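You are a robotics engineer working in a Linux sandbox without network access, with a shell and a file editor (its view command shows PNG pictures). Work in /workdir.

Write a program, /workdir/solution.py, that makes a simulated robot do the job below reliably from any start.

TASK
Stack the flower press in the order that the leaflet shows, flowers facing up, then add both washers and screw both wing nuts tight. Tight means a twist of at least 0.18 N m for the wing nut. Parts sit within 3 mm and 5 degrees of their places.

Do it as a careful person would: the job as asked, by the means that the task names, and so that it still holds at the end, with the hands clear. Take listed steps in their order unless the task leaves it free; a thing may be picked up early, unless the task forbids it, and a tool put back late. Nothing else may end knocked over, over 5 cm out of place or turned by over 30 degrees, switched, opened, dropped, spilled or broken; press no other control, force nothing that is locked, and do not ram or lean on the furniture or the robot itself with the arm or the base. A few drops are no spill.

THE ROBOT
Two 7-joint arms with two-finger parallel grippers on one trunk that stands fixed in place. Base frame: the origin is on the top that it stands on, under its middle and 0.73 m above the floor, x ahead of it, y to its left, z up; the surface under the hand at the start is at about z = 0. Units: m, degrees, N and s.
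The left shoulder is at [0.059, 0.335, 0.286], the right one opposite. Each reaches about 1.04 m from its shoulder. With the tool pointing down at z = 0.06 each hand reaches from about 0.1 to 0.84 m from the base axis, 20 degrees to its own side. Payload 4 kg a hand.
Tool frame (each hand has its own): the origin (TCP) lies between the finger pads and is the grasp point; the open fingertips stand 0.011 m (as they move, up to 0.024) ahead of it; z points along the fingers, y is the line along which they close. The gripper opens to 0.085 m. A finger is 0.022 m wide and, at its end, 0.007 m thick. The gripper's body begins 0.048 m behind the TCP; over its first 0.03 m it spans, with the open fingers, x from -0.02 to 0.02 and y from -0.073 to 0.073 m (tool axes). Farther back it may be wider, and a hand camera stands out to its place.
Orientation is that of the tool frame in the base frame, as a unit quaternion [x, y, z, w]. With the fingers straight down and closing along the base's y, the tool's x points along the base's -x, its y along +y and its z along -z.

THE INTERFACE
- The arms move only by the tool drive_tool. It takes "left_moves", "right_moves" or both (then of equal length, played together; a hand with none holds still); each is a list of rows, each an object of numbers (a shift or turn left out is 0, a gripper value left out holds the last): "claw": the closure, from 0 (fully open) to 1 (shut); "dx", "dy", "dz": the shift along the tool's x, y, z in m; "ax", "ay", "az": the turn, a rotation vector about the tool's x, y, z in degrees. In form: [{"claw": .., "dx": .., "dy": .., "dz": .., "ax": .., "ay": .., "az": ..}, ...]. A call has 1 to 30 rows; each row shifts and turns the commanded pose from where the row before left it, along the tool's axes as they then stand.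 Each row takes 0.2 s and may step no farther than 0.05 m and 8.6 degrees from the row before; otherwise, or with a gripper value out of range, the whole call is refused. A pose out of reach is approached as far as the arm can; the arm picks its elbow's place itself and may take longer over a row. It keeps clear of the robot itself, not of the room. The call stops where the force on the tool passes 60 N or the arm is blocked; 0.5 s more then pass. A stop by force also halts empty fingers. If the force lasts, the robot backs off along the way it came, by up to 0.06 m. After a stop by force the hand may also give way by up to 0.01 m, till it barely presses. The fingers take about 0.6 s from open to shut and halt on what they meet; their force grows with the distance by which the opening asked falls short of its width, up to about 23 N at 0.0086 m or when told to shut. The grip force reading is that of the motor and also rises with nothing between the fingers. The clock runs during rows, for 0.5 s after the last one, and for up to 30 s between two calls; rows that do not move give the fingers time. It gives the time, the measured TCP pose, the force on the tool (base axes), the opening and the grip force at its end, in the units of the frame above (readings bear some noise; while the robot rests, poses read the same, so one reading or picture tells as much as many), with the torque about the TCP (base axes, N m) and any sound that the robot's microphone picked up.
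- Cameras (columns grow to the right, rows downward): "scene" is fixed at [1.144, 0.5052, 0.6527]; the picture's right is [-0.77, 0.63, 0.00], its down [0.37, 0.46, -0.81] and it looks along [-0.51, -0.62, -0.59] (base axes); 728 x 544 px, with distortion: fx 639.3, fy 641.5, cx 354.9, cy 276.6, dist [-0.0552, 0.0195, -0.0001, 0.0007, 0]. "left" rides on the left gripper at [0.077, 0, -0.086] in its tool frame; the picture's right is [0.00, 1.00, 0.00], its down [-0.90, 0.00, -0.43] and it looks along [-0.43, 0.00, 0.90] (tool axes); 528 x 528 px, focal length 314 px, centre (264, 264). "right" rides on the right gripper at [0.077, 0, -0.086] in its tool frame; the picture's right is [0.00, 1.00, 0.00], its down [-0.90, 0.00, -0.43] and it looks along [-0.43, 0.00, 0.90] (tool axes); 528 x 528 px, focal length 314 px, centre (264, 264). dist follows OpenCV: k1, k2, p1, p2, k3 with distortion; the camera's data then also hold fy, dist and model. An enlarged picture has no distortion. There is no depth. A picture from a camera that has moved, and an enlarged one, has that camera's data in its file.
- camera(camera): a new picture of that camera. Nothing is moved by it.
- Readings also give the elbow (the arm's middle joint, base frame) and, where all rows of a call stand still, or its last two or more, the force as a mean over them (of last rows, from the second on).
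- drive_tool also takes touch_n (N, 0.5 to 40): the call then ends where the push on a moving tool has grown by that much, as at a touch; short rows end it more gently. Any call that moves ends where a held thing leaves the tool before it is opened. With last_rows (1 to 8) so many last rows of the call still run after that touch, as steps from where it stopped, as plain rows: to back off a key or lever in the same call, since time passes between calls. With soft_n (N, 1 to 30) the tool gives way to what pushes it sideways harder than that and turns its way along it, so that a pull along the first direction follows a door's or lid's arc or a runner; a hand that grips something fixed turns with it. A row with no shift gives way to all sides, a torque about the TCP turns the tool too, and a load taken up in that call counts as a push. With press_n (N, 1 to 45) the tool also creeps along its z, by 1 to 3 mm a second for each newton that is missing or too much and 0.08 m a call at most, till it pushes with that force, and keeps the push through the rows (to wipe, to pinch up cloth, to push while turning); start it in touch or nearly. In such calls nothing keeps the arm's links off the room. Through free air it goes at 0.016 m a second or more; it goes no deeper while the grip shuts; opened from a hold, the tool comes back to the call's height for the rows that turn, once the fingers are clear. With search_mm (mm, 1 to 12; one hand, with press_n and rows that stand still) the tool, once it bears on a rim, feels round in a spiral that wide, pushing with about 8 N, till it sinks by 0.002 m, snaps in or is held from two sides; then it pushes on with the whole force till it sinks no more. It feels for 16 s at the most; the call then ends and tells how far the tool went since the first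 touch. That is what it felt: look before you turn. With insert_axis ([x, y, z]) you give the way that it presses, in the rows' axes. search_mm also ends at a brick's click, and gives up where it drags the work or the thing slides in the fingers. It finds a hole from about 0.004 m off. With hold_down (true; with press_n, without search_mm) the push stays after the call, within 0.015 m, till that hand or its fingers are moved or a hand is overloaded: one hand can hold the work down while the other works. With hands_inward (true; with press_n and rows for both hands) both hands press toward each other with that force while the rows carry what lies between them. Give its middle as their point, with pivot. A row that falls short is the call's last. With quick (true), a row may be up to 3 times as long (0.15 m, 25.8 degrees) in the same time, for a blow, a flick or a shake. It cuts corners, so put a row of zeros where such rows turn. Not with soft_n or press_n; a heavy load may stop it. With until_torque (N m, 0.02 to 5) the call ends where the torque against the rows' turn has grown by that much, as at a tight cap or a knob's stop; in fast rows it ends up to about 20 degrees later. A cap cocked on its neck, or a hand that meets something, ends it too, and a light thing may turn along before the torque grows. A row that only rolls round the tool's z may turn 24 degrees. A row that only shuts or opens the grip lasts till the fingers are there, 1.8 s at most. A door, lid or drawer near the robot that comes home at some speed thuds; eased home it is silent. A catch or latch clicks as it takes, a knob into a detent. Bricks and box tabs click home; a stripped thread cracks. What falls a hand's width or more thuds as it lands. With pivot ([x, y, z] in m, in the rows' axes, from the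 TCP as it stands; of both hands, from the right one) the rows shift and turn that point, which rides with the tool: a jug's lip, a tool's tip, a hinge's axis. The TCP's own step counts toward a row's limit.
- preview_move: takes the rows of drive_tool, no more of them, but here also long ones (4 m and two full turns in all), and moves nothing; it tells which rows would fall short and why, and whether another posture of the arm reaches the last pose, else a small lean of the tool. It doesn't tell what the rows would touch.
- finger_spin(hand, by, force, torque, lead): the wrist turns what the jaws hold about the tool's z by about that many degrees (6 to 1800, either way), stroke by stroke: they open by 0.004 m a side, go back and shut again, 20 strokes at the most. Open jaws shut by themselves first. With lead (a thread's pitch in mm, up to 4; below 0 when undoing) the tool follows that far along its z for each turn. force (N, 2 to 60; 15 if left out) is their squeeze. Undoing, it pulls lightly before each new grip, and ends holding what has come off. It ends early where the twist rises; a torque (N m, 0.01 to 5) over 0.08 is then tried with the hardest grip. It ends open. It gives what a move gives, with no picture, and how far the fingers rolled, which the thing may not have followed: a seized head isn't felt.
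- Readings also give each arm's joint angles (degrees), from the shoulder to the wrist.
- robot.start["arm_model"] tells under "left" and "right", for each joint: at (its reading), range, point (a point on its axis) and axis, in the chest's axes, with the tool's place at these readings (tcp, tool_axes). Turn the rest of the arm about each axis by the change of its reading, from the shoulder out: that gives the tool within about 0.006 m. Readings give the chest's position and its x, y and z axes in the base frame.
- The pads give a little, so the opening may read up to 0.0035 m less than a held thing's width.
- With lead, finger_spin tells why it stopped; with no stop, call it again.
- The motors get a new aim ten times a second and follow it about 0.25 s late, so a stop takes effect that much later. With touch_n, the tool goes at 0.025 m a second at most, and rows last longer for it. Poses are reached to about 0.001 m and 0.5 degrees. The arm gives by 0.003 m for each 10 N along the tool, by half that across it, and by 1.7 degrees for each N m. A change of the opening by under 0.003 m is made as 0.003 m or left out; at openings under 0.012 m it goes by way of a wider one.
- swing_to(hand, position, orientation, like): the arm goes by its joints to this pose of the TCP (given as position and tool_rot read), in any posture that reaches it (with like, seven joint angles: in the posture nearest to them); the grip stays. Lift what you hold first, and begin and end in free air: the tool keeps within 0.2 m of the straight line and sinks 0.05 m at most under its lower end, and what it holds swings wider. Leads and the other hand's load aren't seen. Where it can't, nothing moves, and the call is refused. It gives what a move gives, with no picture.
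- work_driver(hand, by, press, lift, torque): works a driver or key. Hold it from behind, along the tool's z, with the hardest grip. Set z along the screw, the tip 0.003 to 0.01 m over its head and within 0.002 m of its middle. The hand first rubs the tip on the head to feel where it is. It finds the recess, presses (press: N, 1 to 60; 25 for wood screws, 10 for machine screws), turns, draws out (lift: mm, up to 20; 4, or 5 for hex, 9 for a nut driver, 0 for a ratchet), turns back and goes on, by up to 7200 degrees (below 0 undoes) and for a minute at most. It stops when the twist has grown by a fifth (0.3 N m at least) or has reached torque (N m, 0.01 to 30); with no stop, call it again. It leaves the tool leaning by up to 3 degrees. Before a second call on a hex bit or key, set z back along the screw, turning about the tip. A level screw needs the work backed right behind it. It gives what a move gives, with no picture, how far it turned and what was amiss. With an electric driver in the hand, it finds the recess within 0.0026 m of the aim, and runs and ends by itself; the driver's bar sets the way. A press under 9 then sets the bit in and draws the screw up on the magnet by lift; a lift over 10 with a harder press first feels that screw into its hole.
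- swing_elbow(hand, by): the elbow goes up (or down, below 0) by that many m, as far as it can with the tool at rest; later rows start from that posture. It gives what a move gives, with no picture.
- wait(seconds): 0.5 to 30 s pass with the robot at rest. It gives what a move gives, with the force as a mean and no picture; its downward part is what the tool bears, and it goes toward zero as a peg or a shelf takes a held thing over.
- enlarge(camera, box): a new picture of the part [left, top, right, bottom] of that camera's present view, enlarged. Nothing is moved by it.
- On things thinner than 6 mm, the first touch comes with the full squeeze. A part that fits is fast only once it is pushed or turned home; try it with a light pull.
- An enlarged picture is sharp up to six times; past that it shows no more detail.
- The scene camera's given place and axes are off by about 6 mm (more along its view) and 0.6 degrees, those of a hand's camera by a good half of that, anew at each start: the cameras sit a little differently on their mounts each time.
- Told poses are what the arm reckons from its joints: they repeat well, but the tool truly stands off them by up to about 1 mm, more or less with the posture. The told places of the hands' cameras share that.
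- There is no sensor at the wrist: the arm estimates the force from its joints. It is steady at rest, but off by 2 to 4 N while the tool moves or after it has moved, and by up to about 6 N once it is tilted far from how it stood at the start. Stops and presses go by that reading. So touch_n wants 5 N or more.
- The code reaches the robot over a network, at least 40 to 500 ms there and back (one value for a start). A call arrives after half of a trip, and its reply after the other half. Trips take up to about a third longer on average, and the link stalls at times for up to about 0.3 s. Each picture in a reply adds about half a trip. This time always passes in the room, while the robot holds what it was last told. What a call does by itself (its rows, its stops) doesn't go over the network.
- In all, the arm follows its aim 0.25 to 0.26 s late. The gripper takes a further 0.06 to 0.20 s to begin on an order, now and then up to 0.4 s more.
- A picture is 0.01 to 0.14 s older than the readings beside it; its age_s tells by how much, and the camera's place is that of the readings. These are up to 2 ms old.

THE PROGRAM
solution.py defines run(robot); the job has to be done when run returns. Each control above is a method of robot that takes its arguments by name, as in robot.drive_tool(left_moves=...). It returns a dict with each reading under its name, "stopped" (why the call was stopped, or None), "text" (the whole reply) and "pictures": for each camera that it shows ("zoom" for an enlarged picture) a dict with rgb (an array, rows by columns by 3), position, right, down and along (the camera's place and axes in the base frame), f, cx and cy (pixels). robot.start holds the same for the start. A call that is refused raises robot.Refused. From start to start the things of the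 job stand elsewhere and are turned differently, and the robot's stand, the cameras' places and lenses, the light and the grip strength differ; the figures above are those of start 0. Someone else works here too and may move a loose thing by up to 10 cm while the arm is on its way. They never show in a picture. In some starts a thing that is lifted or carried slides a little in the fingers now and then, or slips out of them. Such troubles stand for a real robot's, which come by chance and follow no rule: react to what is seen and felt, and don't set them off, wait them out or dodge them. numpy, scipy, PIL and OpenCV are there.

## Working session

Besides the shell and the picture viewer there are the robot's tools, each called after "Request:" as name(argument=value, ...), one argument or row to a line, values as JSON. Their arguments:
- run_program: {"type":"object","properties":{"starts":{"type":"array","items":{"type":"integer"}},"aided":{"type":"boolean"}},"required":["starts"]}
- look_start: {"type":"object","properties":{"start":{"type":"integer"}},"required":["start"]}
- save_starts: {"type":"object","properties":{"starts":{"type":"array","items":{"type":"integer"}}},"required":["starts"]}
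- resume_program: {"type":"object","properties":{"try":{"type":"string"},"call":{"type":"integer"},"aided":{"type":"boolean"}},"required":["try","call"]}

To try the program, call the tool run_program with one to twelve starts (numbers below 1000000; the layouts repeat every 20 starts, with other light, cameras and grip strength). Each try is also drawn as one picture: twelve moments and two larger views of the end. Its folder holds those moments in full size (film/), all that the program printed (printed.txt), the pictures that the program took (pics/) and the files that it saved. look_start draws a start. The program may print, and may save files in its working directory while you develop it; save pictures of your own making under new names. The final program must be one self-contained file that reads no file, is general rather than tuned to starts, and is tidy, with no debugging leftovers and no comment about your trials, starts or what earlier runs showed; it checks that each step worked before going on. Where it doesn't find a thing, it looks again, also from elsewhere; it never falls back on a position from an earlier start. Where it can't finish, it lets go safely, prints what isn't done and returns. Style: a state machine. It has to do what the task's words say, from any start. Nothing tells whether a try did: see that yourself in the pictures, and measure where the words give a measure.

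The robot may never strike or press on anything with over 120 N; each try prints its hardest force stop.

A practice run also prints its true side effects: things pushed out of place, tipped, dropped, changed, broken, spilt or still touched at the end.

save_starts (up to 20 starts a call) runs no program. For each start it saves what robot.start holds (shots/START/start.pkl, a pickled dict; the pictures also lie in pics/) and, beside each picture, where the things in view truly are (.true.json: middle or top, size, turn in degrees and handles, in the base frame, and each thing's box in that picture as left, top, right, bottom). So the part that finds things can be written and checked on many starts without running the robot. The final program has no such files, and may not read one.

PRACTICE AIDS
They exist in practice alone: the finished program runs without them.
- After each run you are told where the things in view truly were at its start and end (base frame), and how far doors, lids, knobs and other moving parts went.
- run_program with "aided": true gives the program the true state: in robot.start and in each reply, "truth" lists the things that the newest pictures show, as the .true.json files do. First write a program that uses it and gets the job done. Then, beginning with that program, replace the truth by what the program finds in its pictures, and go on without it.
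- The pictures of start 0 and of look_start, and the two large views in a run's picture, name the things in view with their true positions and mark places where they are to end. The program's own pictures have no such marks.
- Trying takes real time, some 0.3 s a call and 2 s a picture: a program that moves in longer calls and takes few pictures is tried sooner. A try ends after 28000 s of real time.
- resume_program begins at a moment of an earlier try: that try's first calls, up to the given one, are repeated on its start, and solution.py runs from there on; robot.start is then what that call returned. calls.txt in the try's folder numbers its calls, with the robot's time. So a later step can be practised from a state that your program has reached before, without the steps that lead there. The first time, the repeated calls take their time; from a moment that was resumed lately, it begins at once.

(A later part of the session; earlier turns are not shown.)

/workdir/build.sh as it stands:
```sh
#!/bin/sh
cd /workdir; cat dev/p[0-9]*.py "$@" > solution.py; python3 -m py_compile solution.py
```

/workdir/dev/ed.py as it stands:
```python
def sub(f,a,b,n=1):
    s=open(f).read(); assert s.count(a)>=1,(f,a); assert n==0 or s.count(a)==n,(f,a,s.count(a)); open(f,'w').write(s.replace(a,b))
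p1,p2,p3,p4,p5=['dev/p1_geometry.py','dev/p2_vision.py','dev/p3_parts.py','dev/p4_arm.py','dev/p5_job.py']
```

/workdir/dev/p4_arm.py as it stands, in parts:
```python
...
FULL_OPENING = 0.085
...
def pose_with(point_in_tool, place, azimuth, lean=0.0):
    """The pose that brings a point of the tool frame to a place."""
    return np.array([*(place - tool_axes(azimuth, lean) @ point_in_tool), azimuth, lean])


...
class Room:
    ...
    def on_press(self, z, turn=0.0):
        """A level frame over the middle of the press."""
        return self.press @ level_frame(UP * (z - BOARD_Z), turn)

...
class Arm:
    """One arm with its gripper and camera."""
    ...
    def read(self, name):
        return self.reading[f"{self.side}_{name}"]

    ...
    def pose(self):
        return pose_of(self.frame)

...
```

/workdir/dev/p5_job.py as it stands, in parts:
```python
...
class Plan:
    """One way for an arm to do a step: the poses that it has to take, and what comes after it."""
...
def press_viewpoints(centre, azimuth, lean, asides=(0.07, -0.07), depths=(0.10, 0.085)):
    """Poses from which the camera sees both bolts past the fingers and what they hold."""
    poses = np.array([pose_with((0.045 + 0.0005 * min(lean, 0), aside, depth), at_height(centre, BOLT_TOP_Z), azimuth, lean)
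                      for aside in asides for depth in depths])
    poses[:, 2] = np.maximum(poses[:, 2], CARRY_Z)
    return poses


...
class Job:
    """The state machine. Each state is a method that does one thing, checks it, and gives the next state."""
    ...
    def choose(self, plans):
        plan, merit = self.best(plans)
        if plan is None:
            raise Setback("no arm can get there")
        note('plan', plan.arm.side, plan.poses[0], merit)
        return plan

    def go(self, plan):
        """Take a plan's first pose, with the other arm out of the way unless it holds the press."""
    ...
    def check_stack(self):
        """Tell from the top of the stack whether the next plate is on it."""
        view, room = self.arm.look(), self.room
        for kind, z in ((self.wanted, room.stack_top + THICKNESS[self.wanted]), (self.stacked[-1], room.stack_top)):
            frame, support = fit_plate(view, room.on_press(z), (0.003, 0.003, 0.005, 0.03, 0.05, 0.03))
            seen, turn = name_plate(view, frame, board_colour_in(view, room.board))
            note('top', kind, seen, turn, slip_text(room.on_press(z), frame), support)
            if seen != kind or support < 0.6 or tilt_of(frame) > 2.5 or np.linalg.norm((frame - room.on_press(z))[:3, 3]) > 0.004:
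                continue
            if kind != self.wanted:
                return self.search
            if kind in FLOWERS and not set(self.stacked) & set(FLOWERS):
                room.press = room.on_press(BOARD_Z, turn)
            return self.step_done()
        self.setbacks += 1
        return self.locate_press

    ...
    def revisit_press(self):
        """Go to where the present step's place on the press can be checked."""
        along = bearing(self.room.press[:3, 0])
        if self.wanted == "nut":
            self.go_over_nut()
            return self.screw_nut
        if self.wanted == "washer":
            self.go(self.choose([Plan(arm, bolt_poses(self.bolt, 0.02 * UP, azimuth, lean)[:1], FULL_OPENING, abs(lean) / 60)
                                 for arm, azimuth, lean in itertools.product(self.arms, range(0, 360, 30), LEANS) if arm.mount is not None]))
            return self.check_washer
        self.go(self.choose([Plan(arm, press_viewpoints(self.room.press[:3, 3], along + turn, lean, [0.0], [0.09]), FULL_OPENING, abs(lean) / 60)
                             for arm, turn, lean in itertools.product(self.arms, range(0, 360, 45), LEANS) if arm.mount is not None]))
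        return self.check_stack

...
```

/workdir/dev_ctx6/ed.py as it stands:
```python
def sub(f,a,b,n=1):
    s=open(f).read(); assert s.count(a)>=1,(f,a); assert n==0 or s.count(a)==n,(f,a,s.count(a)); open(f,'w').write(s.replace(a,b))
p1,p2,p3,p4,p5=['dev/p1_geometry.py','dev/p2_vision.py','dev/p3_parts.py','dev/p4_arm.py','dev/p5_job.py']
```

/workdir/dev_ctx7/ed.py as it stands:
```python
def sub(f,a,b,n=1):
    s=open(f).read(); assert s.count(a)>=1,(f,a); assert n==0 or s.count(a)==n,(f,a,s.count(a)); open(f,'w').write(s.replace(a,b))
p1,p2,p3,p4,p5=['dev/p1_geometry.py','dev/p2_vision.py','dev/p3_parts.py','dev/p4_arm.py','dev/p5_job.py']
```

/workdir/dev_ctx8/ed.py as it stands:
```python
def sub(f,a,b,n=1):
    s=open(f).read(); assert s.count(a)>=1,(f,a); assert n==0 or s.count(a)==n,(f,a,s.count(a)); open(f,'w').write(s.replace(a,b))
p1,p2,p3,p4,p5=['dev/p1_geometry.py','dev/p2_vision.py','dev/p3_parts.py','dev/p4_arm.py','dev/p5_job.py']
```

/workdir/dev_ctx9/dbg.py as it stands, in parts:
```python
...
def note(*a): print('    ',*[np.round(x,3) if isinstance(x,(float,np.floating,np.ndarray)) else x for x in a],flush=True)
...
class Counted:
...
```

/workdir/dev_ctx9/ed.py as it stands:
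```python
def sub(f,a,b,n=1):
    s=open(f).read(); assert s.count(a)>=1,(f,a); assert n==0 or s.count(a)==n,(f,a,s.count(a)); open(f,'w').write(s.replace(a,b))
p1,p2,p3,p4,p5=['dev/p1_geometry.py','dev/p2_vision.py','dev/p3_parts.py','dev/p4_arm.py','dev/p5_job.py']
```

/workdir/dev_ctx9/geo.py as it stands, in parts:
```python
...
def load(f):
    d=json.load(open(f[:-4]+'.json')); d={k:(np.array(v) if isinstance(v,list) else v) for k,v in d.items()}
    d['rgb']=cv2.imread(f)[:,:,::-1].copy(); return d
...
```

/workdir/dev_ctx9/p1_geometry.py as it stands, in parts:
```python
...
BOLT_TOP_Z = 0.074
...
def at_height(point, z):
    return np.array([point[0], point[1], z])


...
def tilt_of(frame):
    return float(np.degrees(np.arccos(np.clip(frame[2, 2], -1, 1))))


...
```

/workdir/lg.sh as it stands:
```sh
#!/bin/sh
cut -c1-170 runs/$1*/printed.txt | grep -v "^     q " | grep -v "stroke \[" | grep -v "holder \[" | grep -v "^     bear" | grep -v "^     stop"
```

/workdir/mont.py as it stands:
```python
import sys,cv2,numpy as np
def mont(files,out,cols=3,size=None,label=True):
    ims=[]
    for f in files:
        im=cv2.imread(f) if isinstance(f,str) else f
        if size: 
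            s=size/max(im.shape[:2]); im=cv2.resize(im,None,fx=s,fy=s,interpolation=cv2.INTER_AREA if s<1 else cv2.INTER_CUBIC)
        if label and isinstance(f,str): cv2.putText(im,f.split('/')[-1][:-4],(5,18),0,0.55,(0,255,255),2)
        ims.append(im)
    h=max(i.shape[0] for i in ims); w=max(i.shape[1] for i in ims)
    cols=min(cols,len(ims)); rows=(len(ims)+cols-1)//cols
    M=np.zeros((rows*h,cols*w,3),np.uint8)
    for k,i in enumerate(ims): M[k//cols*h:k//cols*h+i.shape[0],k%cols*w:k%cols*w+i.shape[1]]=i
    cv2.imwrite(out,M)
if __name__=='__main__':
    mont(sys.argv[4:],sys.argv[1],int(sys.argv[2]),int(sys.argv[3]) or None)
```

View /tmp/m1.png

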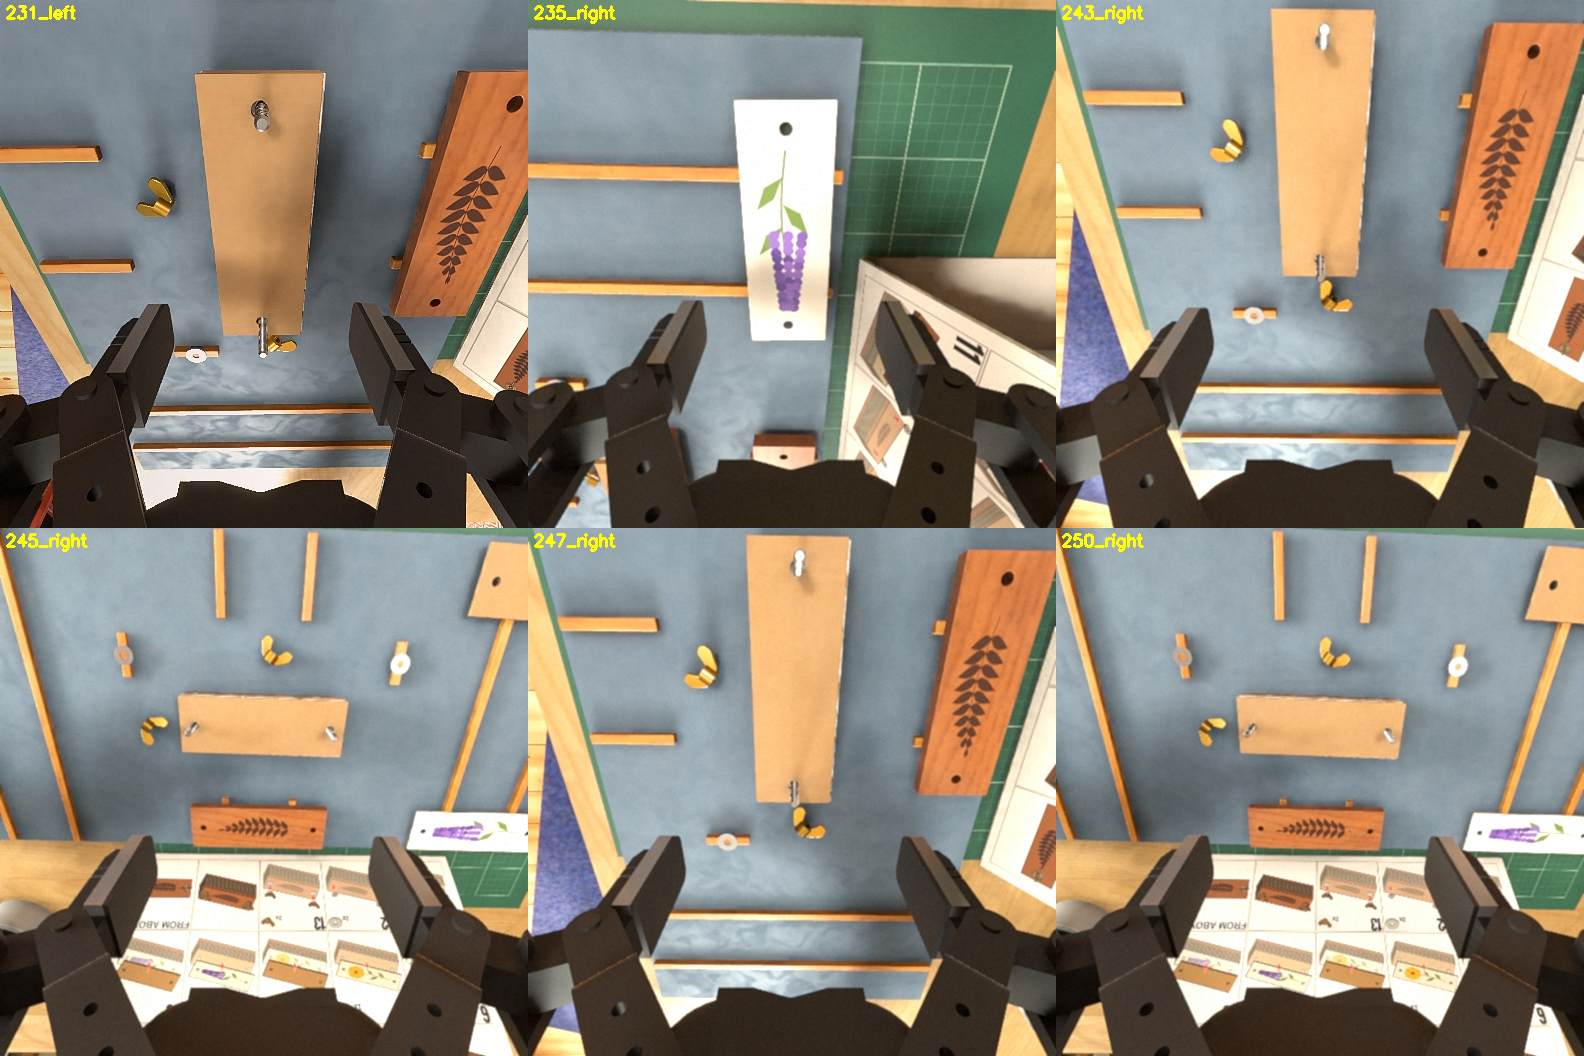

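```bash
cd /workdir; cat > /tmp/ed1.py <<'EOF'
exec(open('dev/ed.py').read())
sub(p5,'''            if seen != kind or support < 0.6 or tilt_of(frame) > 2.5 or np.linalg.norm((frame - room.on_press(z))[:3, 3]) > 0.004:
                continue
''','''            misfit = max(tilt_of(frame) / 2.5, np.linalg.norm((frame - room.on_press(z))[:3, 3]) / 0.004)
            if seen != kind or support < 0.6 or misfit > (min(1.0 + 0.2 * self.setbacks, 2.0) if kind == self.wanted else 2.0):
                continue
''')
sub(p5,'''        self.go(self.choose([Plan(arm, press_viewpoints(self.room.press[:3, 3], along + turn, lean, [0.0], [0.09]), FULL_OPENING, abs(lean) / 60)
''','''        middle = at_height(self.room.press[:3, 3], BOLT_TOP_Z)
        self.go(self.choose([Plan(arm, [pose_with((0.02, 0.0, 0.085), middle, along + turn, lean)], FULL_OPENING, abs(lean) / 60)
''')
EOF
python3 /tmp/ed1.py; for s in 123 137; do echo == $s; ./lg.sh 036_start$s | awk '/STEP DONE 10/{f=1} f' | cut -c1-200; done
```

```text
== 123
     STEP DONE 10 job267.pkl
> search ('washer', 1) t 367.4 n 267 cpu 37
     plan right [  0.625  -0.15    0.258 360.      0.   ] 0.678
     stock washer 683,-12,15.0 y0 t0 s0.88 | washer 684,-284,15.0 y0 t0 s0.76
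> take_washer ('washer', 1) t 370.5 n 269 cpu 37
     plan right [ 0.684 -0.284  0.116  0.     0.   ] 1.412
     stock washer 683,-283,15.0 y0 t0 s0.85
     washer [ 684.227 -283.144   16.6  ] 0.1 -57.055 1.0
     plan right [ 0.684 -0.283  0.116 10.     0.   ] 1.533
     washer [ 684.15 -283.21   16.6 ] 0.047 -5.222 1.0
     plan right [ 0.684 -0.283  0.116 10.     0.   ] 1.536
> lift_washer ('washer', 1) t 379.5 n 278 cpu 38
     grasp r p [ 684.3 -283.3   35.3] [10.2  0.1] err [ 0.1 -0.3  0.2] F [0.8, -1.1, 0.8] w 0.0175  
> thread_washer ('washer', 1) t 382.3 n 280 cpu 38
     plan right [ 0.594 -0.087  0.116 10.327  0.17 ] 0.7
     bolt [ 0.217 -0.426]
     in hand [ 1.  -0.3  1.4] [ 0.2 -0.7 -0. ] 0.95
     entered r p [621.9 -82.3  89.4] [10.2 -0.3] err [-0.5  0.4  0.8] F [1.1, -0.8, 1.5] w 0.0175  
     bolt [ 0.292 -0.021]
     in hand [ 1.5 -0.1  2.1] [ 0.2 -1.1 -0. ] 0.847
> check_washer ('washer', 1) t 392.3 n 290 cpu 38
     bolt [-0.016  0.177]
     washer on the lid [0.062 0.278] 1.121
     STEP DONE 11 job291.pkl
> take_washer ('washer', -1) t 392.3 n 291 cpu 38
     plan right [ 0.679 -0.012  0.116  0.    10.   ] 1.344
     stock washer 683,-14,15.0 y0 t0 s0.88
     washer [683.611 -13.525  16.6  ] 0.088 31.303 1.0
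     plan right [ 0.68  -0.014  0.116 10.    10.   ] 1.389
     washer [683.5   -13.479  16.6  ] 0.033 33.842 1.0
     plan right [ 0.679 -0.014  0.116 10.    10.   ] 1.374
> lift_washer ('washer', -1) t 401.5 n 301 cpu 39
     grasp r p [679.8 -14.3  35.4] [10.  10.1] err [-0.2  0.2  0.9] F [1.3, -0.3, 1.9] w 0.0175  
> thread_washer ('washer', -1) t 404.7 n 303 cpu 39
     plan right [ 0.593 -0.22   0.116 10.028 10.172] 0.7
     bolt [-0.623  0.309]
     in hand [ 0.6 -0.4  1.1] [ 0.2 -0.9  0. ] 1.0
     entered r p [ 619.7 -214.6   89.4] [9.7 9.6] err [-0.6 -0.2 -0.1] F [1.7, -0.9, -0.3] w 0.0175  
     bolt [ 0.354 -0.369]
     in hand [ 0.8 -0.1  1.7] [-0.3 -0.4  0. ] 0.862
> check_washer ('washer', -1) t 414.8 n 313 cpu 39
     bolt [-0.191  0.313]
     washer on the lid [-0.063  0.053] 1.132
     STEP DONE 12 job314.pkl
> search ('nut', 1) t 414.8 n 314 cpu 39
     plan left [  0.625   0.07    0.258 360.      0.   ] 0.638
     stock nut 535,-157,15.2 y-30 t119 s0.52 | nut 600,-45,17.0 y168 t0 s0.34
> take_nut ('nut', 1) t 422.5 n 317 cpu 43
     plan left [ 0.537 -0.152  0.116 60.     0.   ] 1.201
     stock nut 591,-49,17.0 y168 t0 s0.58 | nut 535,-160,15.2 y-30 t119 s0.58
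     nut [ 0.535 -0.159  0.013] -21.185 91.066 0.3 1.0
     plan left [ 0.537 -0.155  0.116 69.15   0.   ] 1.233
> stand_nut ('nut', 1) t 442.9 n 326 cpu 49
     wedged l p [ 536.  -155.5   41.7] [69.1  0.1] err [-0.2  0.1  0.5] F [-0.2, 0.4, 1.5] w 0.0155  
> take_nut ('nut', 1) t 451.9 n 332 cpu 49
     plan left [ 0.537 -0.155  0.116 69.15   0.   ] 1.236
     stock nut 592,-49,17.0 y168 t0 s0.59 | nut 543,-152,17.0 y176 t0 s0.52
     nut [ 0.544 -0.152  0.017] 168.277 1.62 -0.006 0.935
     plan right [  0.544  -0.152   0.116 348.277   0.   ] 1.151
> take_nut ('nut', 1) t 453.4 n 335 cpu 53
     plan right [  0.544  -0.152   0.116 348.277   0.   ] 1.151
     stock nut 542,-151,17.0 y168 t0 s0.37 | nut 505,-188,17.0 y0 t0 s0.33
     nut [ 0.543 -0.15   0.017] 168.216 0.836 -0.009 0.942
     plan right [  0.543  -0.15    0.116 348.216   0.   ] 1.07
> lift_nut ('nut', 1) t 478.2 n 345 cpu 58
     grasp r p [ 542.8 -151.    34.7] [-11.7   0.2] err [ 0.6 -0.9 -0.2] F [1.5, 0.7, -0.9] w 0.0135  
> start_nut ('nut', 1) t 481.8 n 347 cpu 58
     in hand [-1.3  0.9  1.7] [ 0.7 -0.1  0.4] 0.983
     CHEAP level -0.153 [ 0.445  0.256 25.84 ] stroke 0.662 hold 0.349
     plan right [ 0.825 -0.45   0.116  0.    25.   ] 0.697
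     STEP DONE 13 job352.pkl
> take_nut ('nut', -1) t 489.1 n 352 cpu 60
     plan right [ 0.505 -0.188  0.116  0.     0.   ] 1.033
     stock 
> take_nut ('nut', -1) t 491.7 n 354 cpu 62
     plan right [  0.592  -0.043   0.116 273.     15.   ] -0.479
     stock nut 595,-44,14.7 y-150 t90 s0.66 | nut 488,-109,17.0 y0 t0 s0.34
     nut [ 0.593 -0.044  0.011] -165.001 87.956 -0.37 0.706
     plan right [  0.593  -0.044   0.116 -75.001   0.   ] -0.003
> shift_nut ('nut', -1) t 506.5 n 361 cpu 66
     grasp r p [595.3 -42.2  41.1] [-74.9  -0.1] err [2.1 1.4 9.2] F [-1.0, -0.2, 12.4] w 0.0152  
> put_down ('nut', -1) t 510.1 n 363 cpu 66
     plan right [  0.525  -0.052   0.116 -74.886  -0.118] 0.426
     put down r p [525.3 -51.9  41.7] [-74.9   0.1] err [0. 0. 0.] F [1.2, -0.7, 0.5] w 0.0152 stopped in row 1 (right hand): the force on the tool changed by as much as 
> take_nut ('nut', -1) t 515.9 n 368 cpu 66
     plan right [  0.525  -0.059   0.116 285.812   0.   ] 1.7
     stock nut 522,-41,15.2 y-126 t119 s0.66 | nut 486,-110,17.0 y0 t0 s0.36
     nut [ 0.523 -0.04   0.015] -120.665 120.211 0.004 0.918
     plan right [  0.528  -0.043   0.116 329.469   0.   ] 1.352
> stand_nut ('nut', -1) t 526.6 n 375 cpu 70
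     wedged r p [527.4 -42.9  37.1] [-30.6  -0.1] err [ 0.4 -0.2  0.1] F [0.8, -0.1, -1.2] w 0.0335  
> take_nut ('nut', -1) t 533.3 n 381 cpu 70
     plan right [  0.528  -0.043   0.116 329.469   0.   ] 1.363
     stock nut 524,-43,15.2 y-110 t119 s0.66
     nut [ 0.523 -0.043  0.013] -119.735 90.63 -0.3 0.972
     plan right [  0.528  -0.045   0.116 330.067   0.   ] 1.361
> stand_nut ('nut', -1) t 544.0 n 388 cpu 74
     wedged r p [528.5 -45.6  37.5] [-29.9  -0.3] err [ 0.8 -0.   0.8] F [-0.3, -2.1, 2.9] w 0.0127  
> take_nut ('nut', -1) t 551.8 n 394 cpu 74
     plan right [  0.528  -0.045   0.116 330.067   0.   ] 1.361
     stock nut 542,-48,17.0 y168 t0 s0.37 | nut 489,-108,17.0 y0 t0 s0.36
     nut [ 0.543 -0.049  0.017] 175.125 1.201 -0.019 0.949
     plan right [  0.543  -0.049   0.116 355.125   0.   ] 1.062
> lift_nut ('nut', -1) t 564.9 n 402 cpu 80
     grasp r p [542.5 -49.7  34.5] [-4.5 -0.1] err [-0.2 -0.2  0.1] F [0.8, -1.0, 0.9] w 0.0135  
> start_nut ('nut', -1) t 567.7 n 404 cpu 80
     in hand [-0.4  0.5  1.2] [ 0.2 -1.   0.1] 1.0
     CHEAP level -0.219 [ 0.658  0.182 25.887] stroke 0.666 hold 0.484
     plan right [ 0.825 -0.45   0.116  0.    25.   ] 0.699
     STEP DONE 14 job409.pkl
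> finish  t 575.0 n 409 cpu 81
The press is stacked and both wing nuts are tight.
== 137
     STEP DONE 10 job277.pkl
> search ('washer', 1) t 399.5 n 277 cpu 39
     plan right [ 0.435  0.025  0.258 46.     0.   ] 0.683
     stock washer 580,-36,15.0 y0 t0 s0.88 | washer 389,157,15.0 y0 t0 s0.80
> take_washer ('washer', 1) t 402.4 n 279 cpu 39
     plan left [ 0.58  -0.036  0.116 50.     0.   ] 1.445
     stock washer 579,-37,15.0 y0 t0 s0.79
     washer [579.848 -35.83   16.6  ] 0.22 -154.74 1.0
     plan left [ 0.58  -0.036  0.116 50.     0.   ] 1.474
     washer [580.027 -35.539  16.6  ] 0.341 -153.686 1.0
     plan left [ 0.58  -0.036  0.116 50.     0.   ] 1.468
> lift_washer ('washer', 1) t 421.6 n 290 cpu 40
     grasp l p [580.  -36.5  35.7] [49.7  0.1] err [-0.4 -1.   0.2] F [0.6, 0.5, 1.0] w 0.0179  
> thread_washer ('washer', 1) t 424.6 n 292 cpu 40
     plan left [ 0.418  0.063  0.116 49.694 -0.208] 0.7
     bolt [-0.035 -0.486]
     in hand [ 0.2 -0.3  1. ] [ 0.1 -0.1 -0. ] 0.933
     entered l p [435.5  84.3  88.2] [49.7 -0.3] err [-0.3 -0.4 -0.8] F [2.0, -1.7, 2.0] w 0.0179  
     bolt [0.157 0.246]
     in hand [ 0.6 -0.   0.9] [ 0.1 -0.3  0. ] 0.783
> check_washer ('washer', 1) t 436.4 n 304 cpu 40
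     bolt [-0.054  0.116]
     washer on the lid [ 0.42  -0.006] 1.13
     STEP DONE 11 job305.pkl
> take_washer ('washer', -1) t 436.4 n 305 cpu 40
     plan left [ 0.386  0.153  0.116 50.    10.   ] 1.277
     stock washer 389,154,15.0 y0 t0 s0.85
     washer [389.12  155.212  16.6  ] 0.503 -178.202 1.0
     plan left [ 0.386  0.152  0.116 50.    10.   ] 1.367
     washer [388.95  155.129  16.6  ] 0.568 -176.197 1.0
     plan left [ 0.386  0.152  0.116 50.    10.   ] 1.367
> lift_washer ('washer', -1) t 446.4 n 315 cpu 41
     grasp l p [386.7 151.4  35.7] [50. 10.] err [ 0.2 -0.6  0.1] F [1.3, -0.8, -0.4] w 0.0176  
> thread_washer ('washer', -1) t 449.2 n 317 cpu 41
     plan left [ 0.469 -0.061  0.116 50.145  9.566] 0.7
     bolt [-0.119 -0.258]
     in hand [ 0.7 -0.5  1.8] [ 0.9 -1.  -0. ] 0.95
     entered l p [487.1 -38.7  93.3] [50.   8.6] err [0. 0. 0.] F [1.1, -1.6, 0.1] w 0.0176 stopped in row 1 (left hand): the force on the tool changed by as much as was 
     felt l p [487.3 -36.6  88.5] [50.1  8.4] err [-0.  -0.1 -1.8] F [-1.2, -2.3, 2.6] w 0.0176  
     bolt [0.02  1.051]
     in hand [-0.1  0.   0.6] [-0.7  0.3  0. ] 0.867
> check_washer ('washer', -1) t 479.7 n 330 cpu 41
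     bolt [0.032 0.16 ]
     washer on the lid [-0.214  0.528] 1.116
     STEP DONE 12 job331.pkl
> search ('nut', 1) t 479.7 n 331 cpu 42
     plan right [ 0.277  0.178  0.258 46.     0.   ] 0.614
     stock nut 248,-14,14.7 y-54 t90 s0.80
> take_nut ('nut', 1) t 491.6 n 334 cpu 45
     plan right [ 0.248 -0.014  0.116 36.     0.   ] -0.19
     stock nut 248,-13,14.7 y-46 t90 s0.79
     nut [ 0.249 -0.012  0.015] -42.842 89.186 0.317 0.962
     plan right [ 0.253 -0.008  0.116 46.887  0.   ] 1.324
> stand_nut ('nut', 1) t 511.0 n 342 cpu 51
     wedged r p [252.1  -7.   39.5] [46.9 -0.1] err [-0.8  1.6  2.4] F [-2.4, 2.0, 5.6] w 0.0131  
> take_nut ('nut', 1) t 519.4 n 348 cpu 51
     plan right [ 0.253 -0.008  0.116 46.887  0.   ] 1.326
     stock nut 366,-109,15.2 y50 t119 s0.43 | nut 261,-2,17.0 y24 t0 s0.47 | nut 314,-50,17.0 y40 t0 s0.31
     nut [ 0.261 -0.001  0.017] 21.226 0.908 0.006 0.95
     plan right [ 0.261 -0.001  0.116 21.226  0.   ] 1.074
> lift_nut ('nut', 1) t 534.8 n 357 cpu 57
     grasp r p [261.1  -1.3  35.2] [21.2  0. ] err [ 0.1 -1.1 -0.1] F [-0.2, 1.1, 0.4] w 0.0134  
> start_nut ('nut', 1) t 538.3 n 359 cpu 57
     in hand [ 0.1 -0.6  0.7] [-0.2  0.7  0.5] 1.0
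     CHEAP level 0.34 [ 0.336  0.594 26.836] stroke 0.663 hold -0.36
     plan right [ 0.574  0.169  0.116 45.    25.   ] 0.234
     STEP DONE 13 job364.pkl
> take_nut ('nut', -1) t 545.9 n 364 cpu 59
     plan left [ 0.314 -0.05   0.116 40.     0.   ] 0.93
     stock 
> take_nut ('nut', -1) t 556.0 n 367 cpu 62
     plan left [ 0.365 -0.108  0.116 50.     0.   ] -0.075
     stock 
> search ('nut', -1) t 561.0 n 369 cpu 64
     plan left [ 0.366 -0.109  0.258 46.     0.   ] 0.699
     stock 
     plan right [ 0.593 -0.128  0.258 46.     0.   ] 0.614
     stock nut 596,8,15.2 y-14 t119 s0.71 | nut 510,-240,17.0 y40 t0 s0.37 | nut 589,-271,17.0 y40 t0 s0.33 | nut 536,-212,17.0 y48 t0 s0.35 | nut 582,-35,17.0 y48 t0 s0.
> take_nut ('nut', -1) t 578.6 n 374 cpu 72
     plan left [ 0.598  0.013  0.116 76.     0.   ] 1.337
     stock nut 596,8,15.2 y-22 t119 s0.66
     nut [0.596 0.008 0.013] -11.918 90.977 0.303 0.944
     plan left [ 0.597  0.013  0.116 78.392  0.   ] 1.359
> stand_nut ('nut', -1) t 603.8 n 383 cpu 77
     wedged l p [597.4  13.5  37.9] [78.3 -0.4] err [0.4 0.4 0.7] F [0.1, -1.0, 2.0] w 0.0221  
> take_nut ('nut', -1) t 612.1 n 389 cpu 77
     plan left [ 0.597  0.013  0.116 78.392  0.   ] 1.359
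     stock nut 592,9,15.2 y-22 t119 s0.66 | nut 702,-41,15.2 y42 t119 s0.32
     nut [0.593 0.009 0.013] -16.659 90.931 0.297 0.981
     plan left [ 0.594  0.014  0.116 73.631  0.   ] 1.361
> stand_nut ('nut', -1) t 624.1 n 396 cpu 83
     wedged l p [594.7  14.7  38.3] [73.5 -0.2] err [ 0.8 -0.   1.7] F [-0.7, -3.2, 2.9] w 0.0218  
> take_nut ('nut', -1) t 632.4 n 402 cpu 83
     plan left [ 0.594  0.014  0.116 73.631  0.   ] 1.363
     stock nut 591,7,17.0 y152 t0 s0.65 | nut 702,-42,15.2 y42 t119 s0.31
     nut [0.59  0.005 0.013] -30.19 121.239 -0.006 1.0
     plan left [ 0.592  0.01   0.116 59.585  0.   ] 1.35
> stand_nut ('nut', -1) t 644.4 n 409 cpu 88
     wedged l p [592.    9.9  37.4] [59.6 -0.1] err [-0.5  0.2 -0.1] F [0.9, -1.9, -0.2] w 0.0336  
> take_nut ('nut', -1) t 651.6 n 415 cpu 88
     plan left [ 0.592  0.01   0.116 59.585  0.   ] 1.354
     stock nut 592,6,15.2 y-22 t119 s0.68 | nut 702,-41,15.2 y42 t119 s0.42 | nut 694,-51,15.2 y50 t119 s0.35 | nut 675,-73,15.2 y58 t119 s0.33 | nut 583,-31,17.0 y40 t0 
     nut [0.593 0.006 0.013] -29.824 90.962 -0.292 0.944
     plan left [ 0.595  0.011  0.116 59.882  0.   ] 1.378
> stand_nut ('nut', -1) t 663.5 n 422 cpu 93
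     wedged l p [595.   10.4  36.1] [59.7 -0.3] err [-0.1  0.1 -0.8] F [-0.9, -1.6, -0.6] w 0.0029  
> take_nut ('nut', -1) t 672.5 n 428 cpu 93
     plan left [ 0.595  0.011  0.116 59.882  0.   ] 1.378
     stock nut 604,25,17.0 y64 t0 s0.47 | nut 703,-42,15.2 y50 t119 s0.32
     nut [0.604 0.026 0.017] 60.471 1.162 0.006 0.942
     plan left [ 0.604  0.026  0.116 60.471  0.   ] 1.169
> lift_nut ('nut', -1) t 684.6 n 435 cpu 98
     grasp l p [604.   26.6  35.2] [60.4  0.2] err [ 0.4  0.3 -0. ] F [0.4, -0.8, 2.6] w 0.0134  
> start_nut ('nut', -1) t 687.7 n 437 cpu 98
     in hand [-0.4  0.1 -0.1] [-1.4 -0.2  0.3] 1.0
     CHEAP level -0.346 [-0.873 -0.184 27.255] stroke 0.69 hold 0.642
     plan left [ 0.718  0.03   0.116 45.    25.   ] 0.696
     STEP DONE 14 job442.pkl
> finish  t 695.6 n 442 cpu 100
The press is stacked and both wing nuts are tight.
```

```bash
cd /workdir; for s in 127; do echo == $s; ./lg.sh 036_start$s | awk '/STEP DONE 12/{f=1} f' | grep -v "^     plan" | cut -c1-150; ./lg.sh 036_start$s | grep -n Setback; done; ./lg.sh 036_start123 | grep -n Setback;  ./lg.sh 036_start137 | grep -n Setback
```

```text
== 127
     STEP DONE 12 job497.pkl
> search ('nut', 1) t 585.1 n 497 cpu 75
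     stock nut 491,186,17.0 y80 t0 s0.54 | nut 550,-1,15.2 y34 t119 s0.36
> take_nut ('nut', 1) t 598.6 n 501 cpu 76
     stock nut 493,186,14.7 y74 t90 s0.46
     nut [0.492 0.183 0.008] 72.837 90.966 0.288 0.971
> stand_nut ('nut', 1) t 618.9 n 509 cpu 79
     wedged l p [487.8 184.4  37.4] [-16.8   0.1] err [ 0.2 -0.5  0.1] F [0.8, 1.8, 0.1] w 0.0129  
> take_nut ('nut', 1) t 626.3 n 515 cpu 79
     stock nut 472,191,17.0 y160 t0 s0.34
     nut [0.473 0.192 0.017] 116.496 1.594 -0.021 0.969
> lift_nut ('nut', 1) t 635.2 n 522 cpu 82
     grasp l p [472.7 191.4  34.9] [-63.9  -0.2] err [-0.2 -0.7 -0.4] F [1.3, 1.0, 0.7] w 0.0136  
> start_nut ('nut', 1) t 638.2 n 524 cpu 82
     in hand [1.3 0.9 0. ] [-0.9 -0.9 -0.5] 1.0
     CHEAP level -0.577 [-1.188  0.695 26.895] stroke 0.679 hold 0.639
     STEP DONE 13 job529.pkl
> take_nut ('nut', -1) t 645.3 n 529 cpu 83
     stock nut 551,-5,15.2 y26 t119 s0.49
     nut [ 0.551 -0.003  0.011] 20.981 88.902 0.305 0.924
> shift_nut ('nut', -1) t 654.2 n 536 cpu 85
     grasp l p [552.5  -4.5  38.5] [-84.1   0.4] err [ 0.6 -2.   7.1] F [-2.2, 0.1, 10.2] w 0.0129  
> put_down ('nut', -1) t 657.5 n 538 cpu 85
     put down l p [613.  -14.3  38.3] [-84.    0.4] err [0.4 0.2 2.8] F [0.1, 1.4, 4.4] w 0.0129  
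> take_nut ('nut', -1) t 663.2 n 543 cpu 85
     stock nut 601,15,17.0 y32 t0 s0.37
     nut [0.6   0.016 0.014] -151.883 120.404 0.002 0.902
> stand_nut ('nut', -1) t 672.7 n 552 cpu 87
     wedged l p [602.8  11.   35.9] [-61.8  -0.5] err [-0.2  0.2  0.1] F [0.6, 0.5, -0.6] w 0.0336  
> take_nut ('nut', -1) t 679.3 n 558 cpu 87
     stock nut 602,16,15.2 y-158 t119 s0.58
     nut [0.603 0.016 0.013] -148.578 90.13 0.293 0.954
> stand_nut ('nut', -1) t 688.0 n 566 cpu 90
     wedged l p [605.5  11.3  38.7] [-58.4   0.1] err [ 0.2 -0.   1.9] F [0.6, 0.0, 4.0] w 0.0129  
> take_nut ('nut', -1) t 695.6 n 572 cpu 90
     stock nut 611,-2,17.0 y128 t0 s0.30
     nut [ 0.611 -0.001  0.017] 103.125 1.137 -0.013 0.725
> lift_nut ('nut', -1) t 705.0 n 581 cpu 92
     grasp l p [610.   -1.3  34.6] [-77.2  -0.1] err [-0.5 -0.2  0.7] F [0.0, 1.8, 0.7] w 0.0136  
> start_nut ('nut', -1) t 707.8 n 583 cpu 92
     in hand [0.5 1.8 0.5] [-0.1  0.1  0.5] 1.0
     CHEAP level -0.92 [-0.965  0.823 26.323] stroke 0.673 hold 0.577
     STEP DONE 14 job588.pkl
> finish  t 713.5 n 588 cpu 93
The press is stacked and both wing nuts are tight.
32:Setback: the spacer did not go over the bolts.
39:Setback: the spacer did not go over the bolts.
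46:Setback: the spacer did not go over the bolts.
73:Setback: the spacer did not go over the bolts.
80:Setback: the spacer did not go over the bolts.
87:Setback: the spacer did not go over the bolts.
142:Setback: the spacer did not go over the bolts.
149:Setback: the spacer did not go over the bolts.
170:Setback: the poppy did not go over the bolts.
191:Setback: the spacer did not go over the bolts.
226:Setback: the spacer did not go over the bolts.
275:Setback: the lid did not go over the bolts.
```

```bash
cd /workdir; ./lg.sh 036_start127 | sed -n 8,100p | cut -c1-170; grep -n "stop" runs/036_start127/printed.txt | cut -c1-200 | head -20
```

```text
     press [ 0.483 -0.055  0.018] 155.001
     stock spacer 567,72,16.1 y134 t1 s1.96 | lid 388,-109,23.1 y135 t0 s1.88 | spacer 639,-239,13.8 y136 t1 s1.57
> calibrate ('spacer', 0) t 16.2 n 9 cpu 6
     bolts [0.441 1.877] 129.282 155.098
     bolts [-1.293 -0.295] 129.806 155.061
     bolts [ 0.193 -1.561] 129.397 154.99
     bolts [ 1.601 -0.125] 129.788 155.071
     calibrated right [ 0.386 -0.144 -3.662] [-0.    -0.003 -0.003] 0.118 8 [ 0.483 -0.054] 155.058
> calibrate ('spacer', 0) t 33.3 n 25 cpu 8
     bolts [-0.113  1.465] 133.18 155.08
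     bolts [-0.535 -2.087] 133.837 155.231
     bolts [ 2.249 -1.143] 133.455 155.22
     bolts [0.694 1.924] 133.912 155.131
     calibrated left [-0.839  0.019  2.431] [-0.117 -0.116 -0.055] 0.286 8 [ 0.484 -0.054] 155.174
> take_plate ('spacer', 0) t 53.1 n 42 cpu 10
     plan left [  0.567   0.072   0.116 314.361   0.   ] 0.661
     stock spacer 568,72,19.3 y134 t0 s1.95
     grip [  0.568   0.072   0.03  314.485   0.   ] 5 0.0
     grasp l p [568.7  72.4  30.8] [-45.6   0. ] err [ 0.3 -0.1  0.3] F [0.3, 1.1, 1.0] w 0.0547  
> thread_plate ('spacer', 0) t 65.2 n 48 cpu 12
     plan left [  0.473   0.028   0.174 -24.956   0.058] 0.695
     bolts [ 0.57  -0.141] 131.802 155.155
     in hand [ 0.6  0.4 -0.7] [0.1 0.1 0.2] 0.987
     entered [0.  0.1 0.2] [-0.2  0.2 -0. ] 1.0
Setback: the spacer did not go over the bolts.
> recover ('spacer', 0) t 74.1 n 60 cpu 12
> thread_plate ('spacer', 0) t 75.0 n 61 cpu 12
     plan left [  0.474   0.028   0.174 -25.155  -0.168] 0.727
     bolts [ 0.2   -0.551] 131.809 155.301
     in hand [ 0.   0.1 -0.1] [-1.  -0.2  0. ] 0.987
     entered [ 0.  -0.   0.1] [0.9 0.1 0. ] 1.0
Setback: the spacer did not go over the bolts.
> recover ('spacer', 0) t 83.8 n 73 cpu 12
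> thread_plate ('spacer', 0) t 84.8 n 74 cpu 12
     plan left [  0.474   0.027   0.174 -25.073  -0.086] 0.853
     bolts [0.885 0.252] 131.816 155.056
     in hand [ 0.   0.  -0.1] [-0.7 -0.  -0. ] 0.974
     entered [-0.  -0.   0.2] [0.7 0.2 0. ] 1.0
Setback: the spacer did not go over the bolts.
> recover ('spacer', 0) t 90.6 n 84 cpu 13
> put_down ('spacer', 0) t 91.6 n 85 cpu 13
     plan left [  0.57    0.072   0.116 -45.882  -0.239] 1.025
     put down l p [570.1  72.4  30.5] [-45.8  -0. ] err [0. 0. 0.] F [0.0, 0.9, 1.2] w 0.0547 stopped in row 1 (left hand): the force on the tool changed by as much as wa
> locate_press ('spacer', 0) t 97.9 n 90 cpu 13
     plan left [ 0.486 -0.055  0.258 46.     0.   ] 1.286
     press [ 0.486 -0.055  0.023] 155.256
     stock lid 390,-108,28.4 y136 t1 s1.83 | lavender 581,-294,20.9 y136 t2 s1.59 | spacer 641,-236,20.2 y137 t1 s1.54
> revisit_press ('spacer', 0) t 100.9 n 92 cpu 20
     plan left [  0.444  -0.07    0.164 380.256   0.   ] 1.326
> check_stack ('spacer', 0) t 109.1 n 93 cpu 20
     top spacer base 0.0 [ 0.7  0.3 -4.5] [ 0.5 -0.5  0.1] 0.833
     top base base 0.0 [ 0.7  0.3 -0.5] [ 0.6 -0.6  0.1] 0.84
> search ('spacer', 0) t 109.1 n 94 cpu 20
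     plan right [ 0.205  0.112  0.258 46.     0.   ] 0.826
     stock marigold 198,83,18.5 y134 t1 s2.02 | spacer 257,143,19.0 y134 t1 s2.01 | fern 317,204,18.8 y137 t1 s1.62
> take_plate ('spacer', 0) t 122.5 n 98 cpu 26
     plan left [  0.568   0.072   0.116 314.485   0.   ] 0.597
     stock spacer 570,72,19.1 y135 t0 s1.94
     grip [  0.57    0.072   0.03  314.588   0.   ] 4 0.0
     grasp l p [570.2  72.1  31. ] [-45.6   0. ] err [-0.2 -0.3  0.8] F [0.3, 0.3, 1.1] w 0.0547  
> thread_plate ('spacer', 0) t 148.6 n 105 cpu 30
     plan left [  0.475   0.028   0.174 -24.977   0.032] 1.171
     bolts [-0.046 -0.43 ] 131.691 155.354
     in hand [ 0.7  1.  -0.5] [-0.3  0.1 -0.1] 0.987
     entered [0.  0.  0.1] [0.5 0.  0. ] 1.0
Setback: the spacer did not go over the bolts.
> recover ('spacer', 0) t 157.4 n 117 cpu 31
> thread_plate ('spacer', 0) t 158.4 n 118 cpu 31
     plan left [  0.474   0.027   0.174 -24.844  -0.041] 1.3
     bolts [0.201 0.067] 131.871 155.277
     in hand [-0.  -0.  -0.1] [-0.5 -0.2 -0. ] 1.0
     entered [ 0.  -0.   0.1] [ 0.5 -0.2  0. ] 1.0
Setback: the spacer did not go over the bolts.
> recover ('spacer', 0) t 164.4 n 128 cpu 31
> thread_plate ('spacer', 0) t 165.3 n 129 cpu 31
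     plan left [  0.474   0.028   0.174 -24.939   0.284] 0.998
     bolts [-0.081 -0.094] 131.691 155.369
     in hand [ 0.   0.  -0.1] [-0.4 -0.1 -0. ] 1.0
     entered [0.  0.  0.2] [0.4 0.5 0. ] 0.987
Setback: the spacer did not go over the bolts.
> recover ('spacer', 0) t 172.8 n 141 cpu 31
> put_down ('spacer', 0) t 173.7 n 142 cpu 31
     plan left [  0.57    0.072   0.116 -45.756  -0.106] -0.331
     put down l p [570.2  72.4  30.6] [-45.6   0. ] err [0. 0. 0.] F [-0.6, 1.0, 0.5] w 0.0547 stopped in row 1 (left hand): the force on the tool changed by as much as w
> locate_press ('spacer', 0) t 180.8 n 147 cpu 32
     plan left [  0.486  -0.055   0.258 196.      0.   ] 0.898
     press [ 0.486 -0.055  0.022] 155.607
     stock spacer 568,73,20.0 y134 t1 s1.84 | spacer 640,-236,22.0 y137 t0 s1.84 | lid 389,-109,28.2 y135 t2 s1.79 | lavender 580,-295,20.4 y137 t1 s1.58
> revisit_press ('spacer', 0) t 184.5 n 149 cpu 39
     plan left [  0.507  -0.064   0.17  155.607 -10.   ] 1.053
> check_stack ('spacer', 0) t 193.7 n 150 cpu 39
     top spacer base 0.0 [ 0.4  0.1 -4.3] [ 1.3  0.1 -0.2] 0.91
     top base base 0.0 [ 0.4  0.1 -0.3] [ 1.3  0.1 -0.2] 0.91
66:     stop l p [570.1  72.4  30.5] [-45.8  -0. ] err [0.5 0.1 2.6] F [0.0, 0.9, 1.2] w 0.0547 stopped in row 1 (left hand): the force on the tool changed by as much as was asked; the c 
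67:     put down l p [570.1  72.4  30.5] [-45.8  -0. ] err [0. 0. 0.] F [0.0, 0.9, 1.2] w 0.0547 stopped in row 1 (left hand): the force on the tool changed by as much as was asked; the c 
118:     stop l p [570.2  72.4  30.6] [-45.6   0. ] err [0.6 0.1 2.5] F [-0.6, 1.0, 0.5] w 0.0547 stopped in row 1 (left hand): the force on the tool changed by as much as was asked; the c 
119:     put down l p [570.2  72.4  30.6] [-45.6   0. ] err [0. 0. 0.] F [-0.6, 1.0, 0.5] w 0.0547 stopped in row 1 (left hand): the force on the tool changed by as much as was asked; the c 
```

```bash
cd /workdir; ls runs/036_start127/pics | grep png | sed -n 30,62p | tr '\n' ' '; sed -n 48,62p runs/036_start127/calls.txt; sed -n 36,46p runs/036_start127/printed.txt | cut -c1-200; for f in runs/036_start127/pics/0[67]*_left.json; do echo $f $(python3 -c "import json;print(json.load(open('$f'))['position'])"); done
```

```text
049_zoom.png 051_left.png 059_left.png 060_zoom.png 061_zoom.png 062_zoom.png 070_left.png 073_left.png 074_zoom.png 075_zoom.png 076_zoom.png 085_left.png 088_left.png 089_zoom.png 090_zoom.png 091_zoom.png 097_left.png 107_left.png 110_left.png 115_right.png 119_left.png 126_left.png 128_zoom.png 129_zoom.png 130_zoom.png 137_left.png 141_left.png 142_zoom.png 143_zoom.png 144_zoom.png 149_left.png 152_left.png 153_zoom.png 48 65.2 s drive_tool
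49 66.5 s drive_tool
50 66.6 s camera
51 66.8 s enlarge
52 66.9 s enlarge
53 67.3 s enlarge
54 69.3 s drive_tool
55 70.1 s drive_tool
56 71.7 s drive_tool
57 72.4 s drive_tool
58 73.2 s drive_tool
59 74.1 s drive_tool
60 74.2 s camera
61 75.0 s drive_tool
62 76.2 s drive_tool
     stock spacer 568,72,19.3 y134 t0 s1.95
     grip [  0.568   0.072   0.03  314.485   0.   ] 5 0.0
     grasp l p [568.7  72.4  30.8] [-45.6   0. ] err [ 0.3 -0.1  0.3] F [0.3, 1.1, 1.0] w 0.0547  
> thread_plate ('spacer', 0) t 65.2 n 48 cpu 12
     plan left [  0.473   0.028   0.174 -24.956   0.058] 0.695
     q l [22, 36, -24, 84, 16, 63, -24] swivel 16 [-0.   0.4  0.6] [ 0.  -0.1  0. ]
     bolts [ 0.57  -0.141] 131.802 155.155
     in hand [ 0.6  0.4 -0.7] [0.1 0.1 0.2] 0.987
     entered [0.  0.1 0.2] [-0.2  0.2 -0. ] 1.0
Setback: the spacer did not go over the bolts.
> recover ('spacer', 0) t 74.1 n 60 cpu 12
runs/036_start127/pics/070_left.json [0.5554, -0.0869, 0.1767]
runs/036_start127/pics/073_left.json [0.5439, -0.0049, 0.2621]
```

```bash
cd /workdir; python3 mont.py /tmp/m1.png 3 528 runs/036_start127/pics/{059_left,060_zoom,062_zoom,070_left,085_left,097_left}.png; for n in 070 085 097 137 149; do f=runs/036_start127/pics/${n}_left.json; echo $f $(python3 -c "import json;print(json.load(open('$f'))['position'])"); done; cat runs/036_start127/pics/070_left.json
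```

```text
runs/036_start127/pics/070_left.json [0.5554, -0.0869, 0.1767]
runs/036_start127/pics/085_left.json [0.5549, -0.0884, 0.1762]
runs/036_start127/pics/097_left.json [0.5566, -0.0873, 0.176]
runs/036_start127/pics/137_left.json [0.557, -0.0874, 0.1771]
runs/036_start127/pics/149_left.json [0.5573, -0.0871, 0.1774]
{"position": [0.5554, -0.0869, 0.1767], "right": [-0.4211, -0.907, -0.0017], "down": [-0.8199, 0.3799, 0.4282], "along": [-0.3878, 0.1818, -0.9037], "f": 313.9, "cx": 264.0, "cy": 264.0, "age_s": 0.071}
```

View /tmp/m1.png

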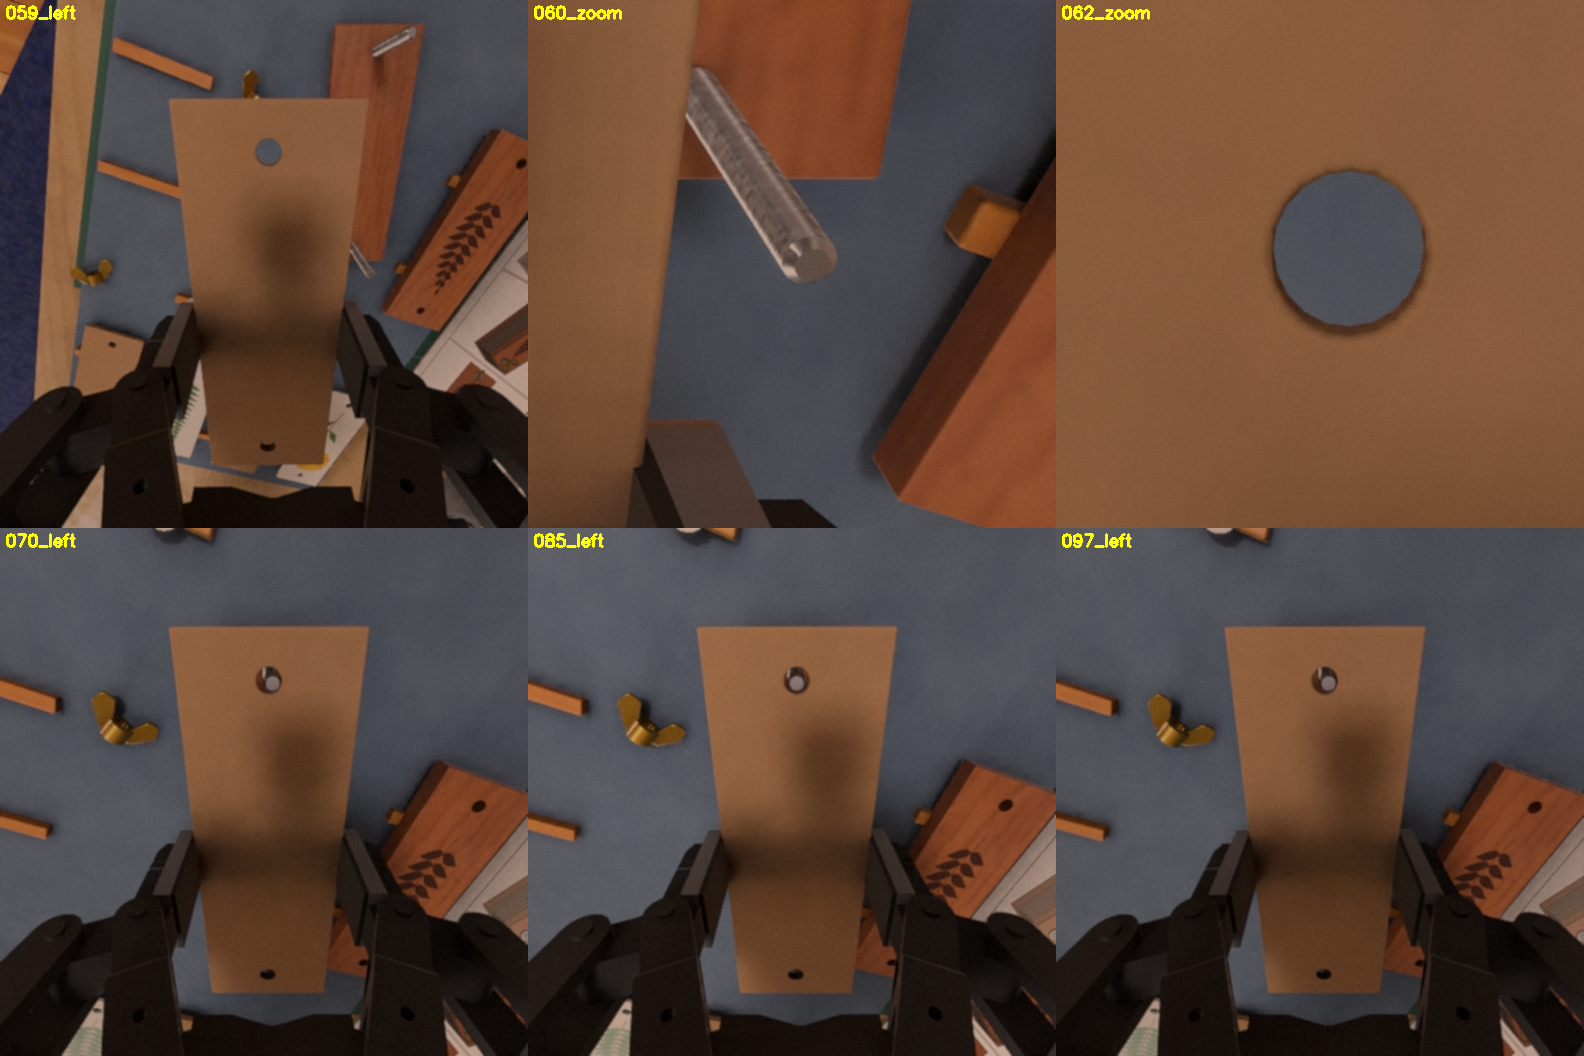

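```bash
cd /workdir; cat > /tmp/x.py <<'EOF'
_mv=Arm.move
def mv(self,pose,*a,**k):
    r=_mv(self,pose,*a,**k); note('   move',(pose[:3]*1000).round(1),pose[3:].round(2),'->',(self.pose[:3]*1000).round(1),self.pose[3:].round(2),self.read('ft_force'),r); return r
Arm.move=mv
class J(Job):
    def step_done(self):
        Job.step_done(self); return None
    def recover(self):
        return Job.recover(self) if self.setbacks<2 else None
def run(robot):
    job=J(Counted(robot)); job.run(job.next_step)
EOF
./build.sh dev/dbg.py /tmp/x.py
```

```text
(no output)
```

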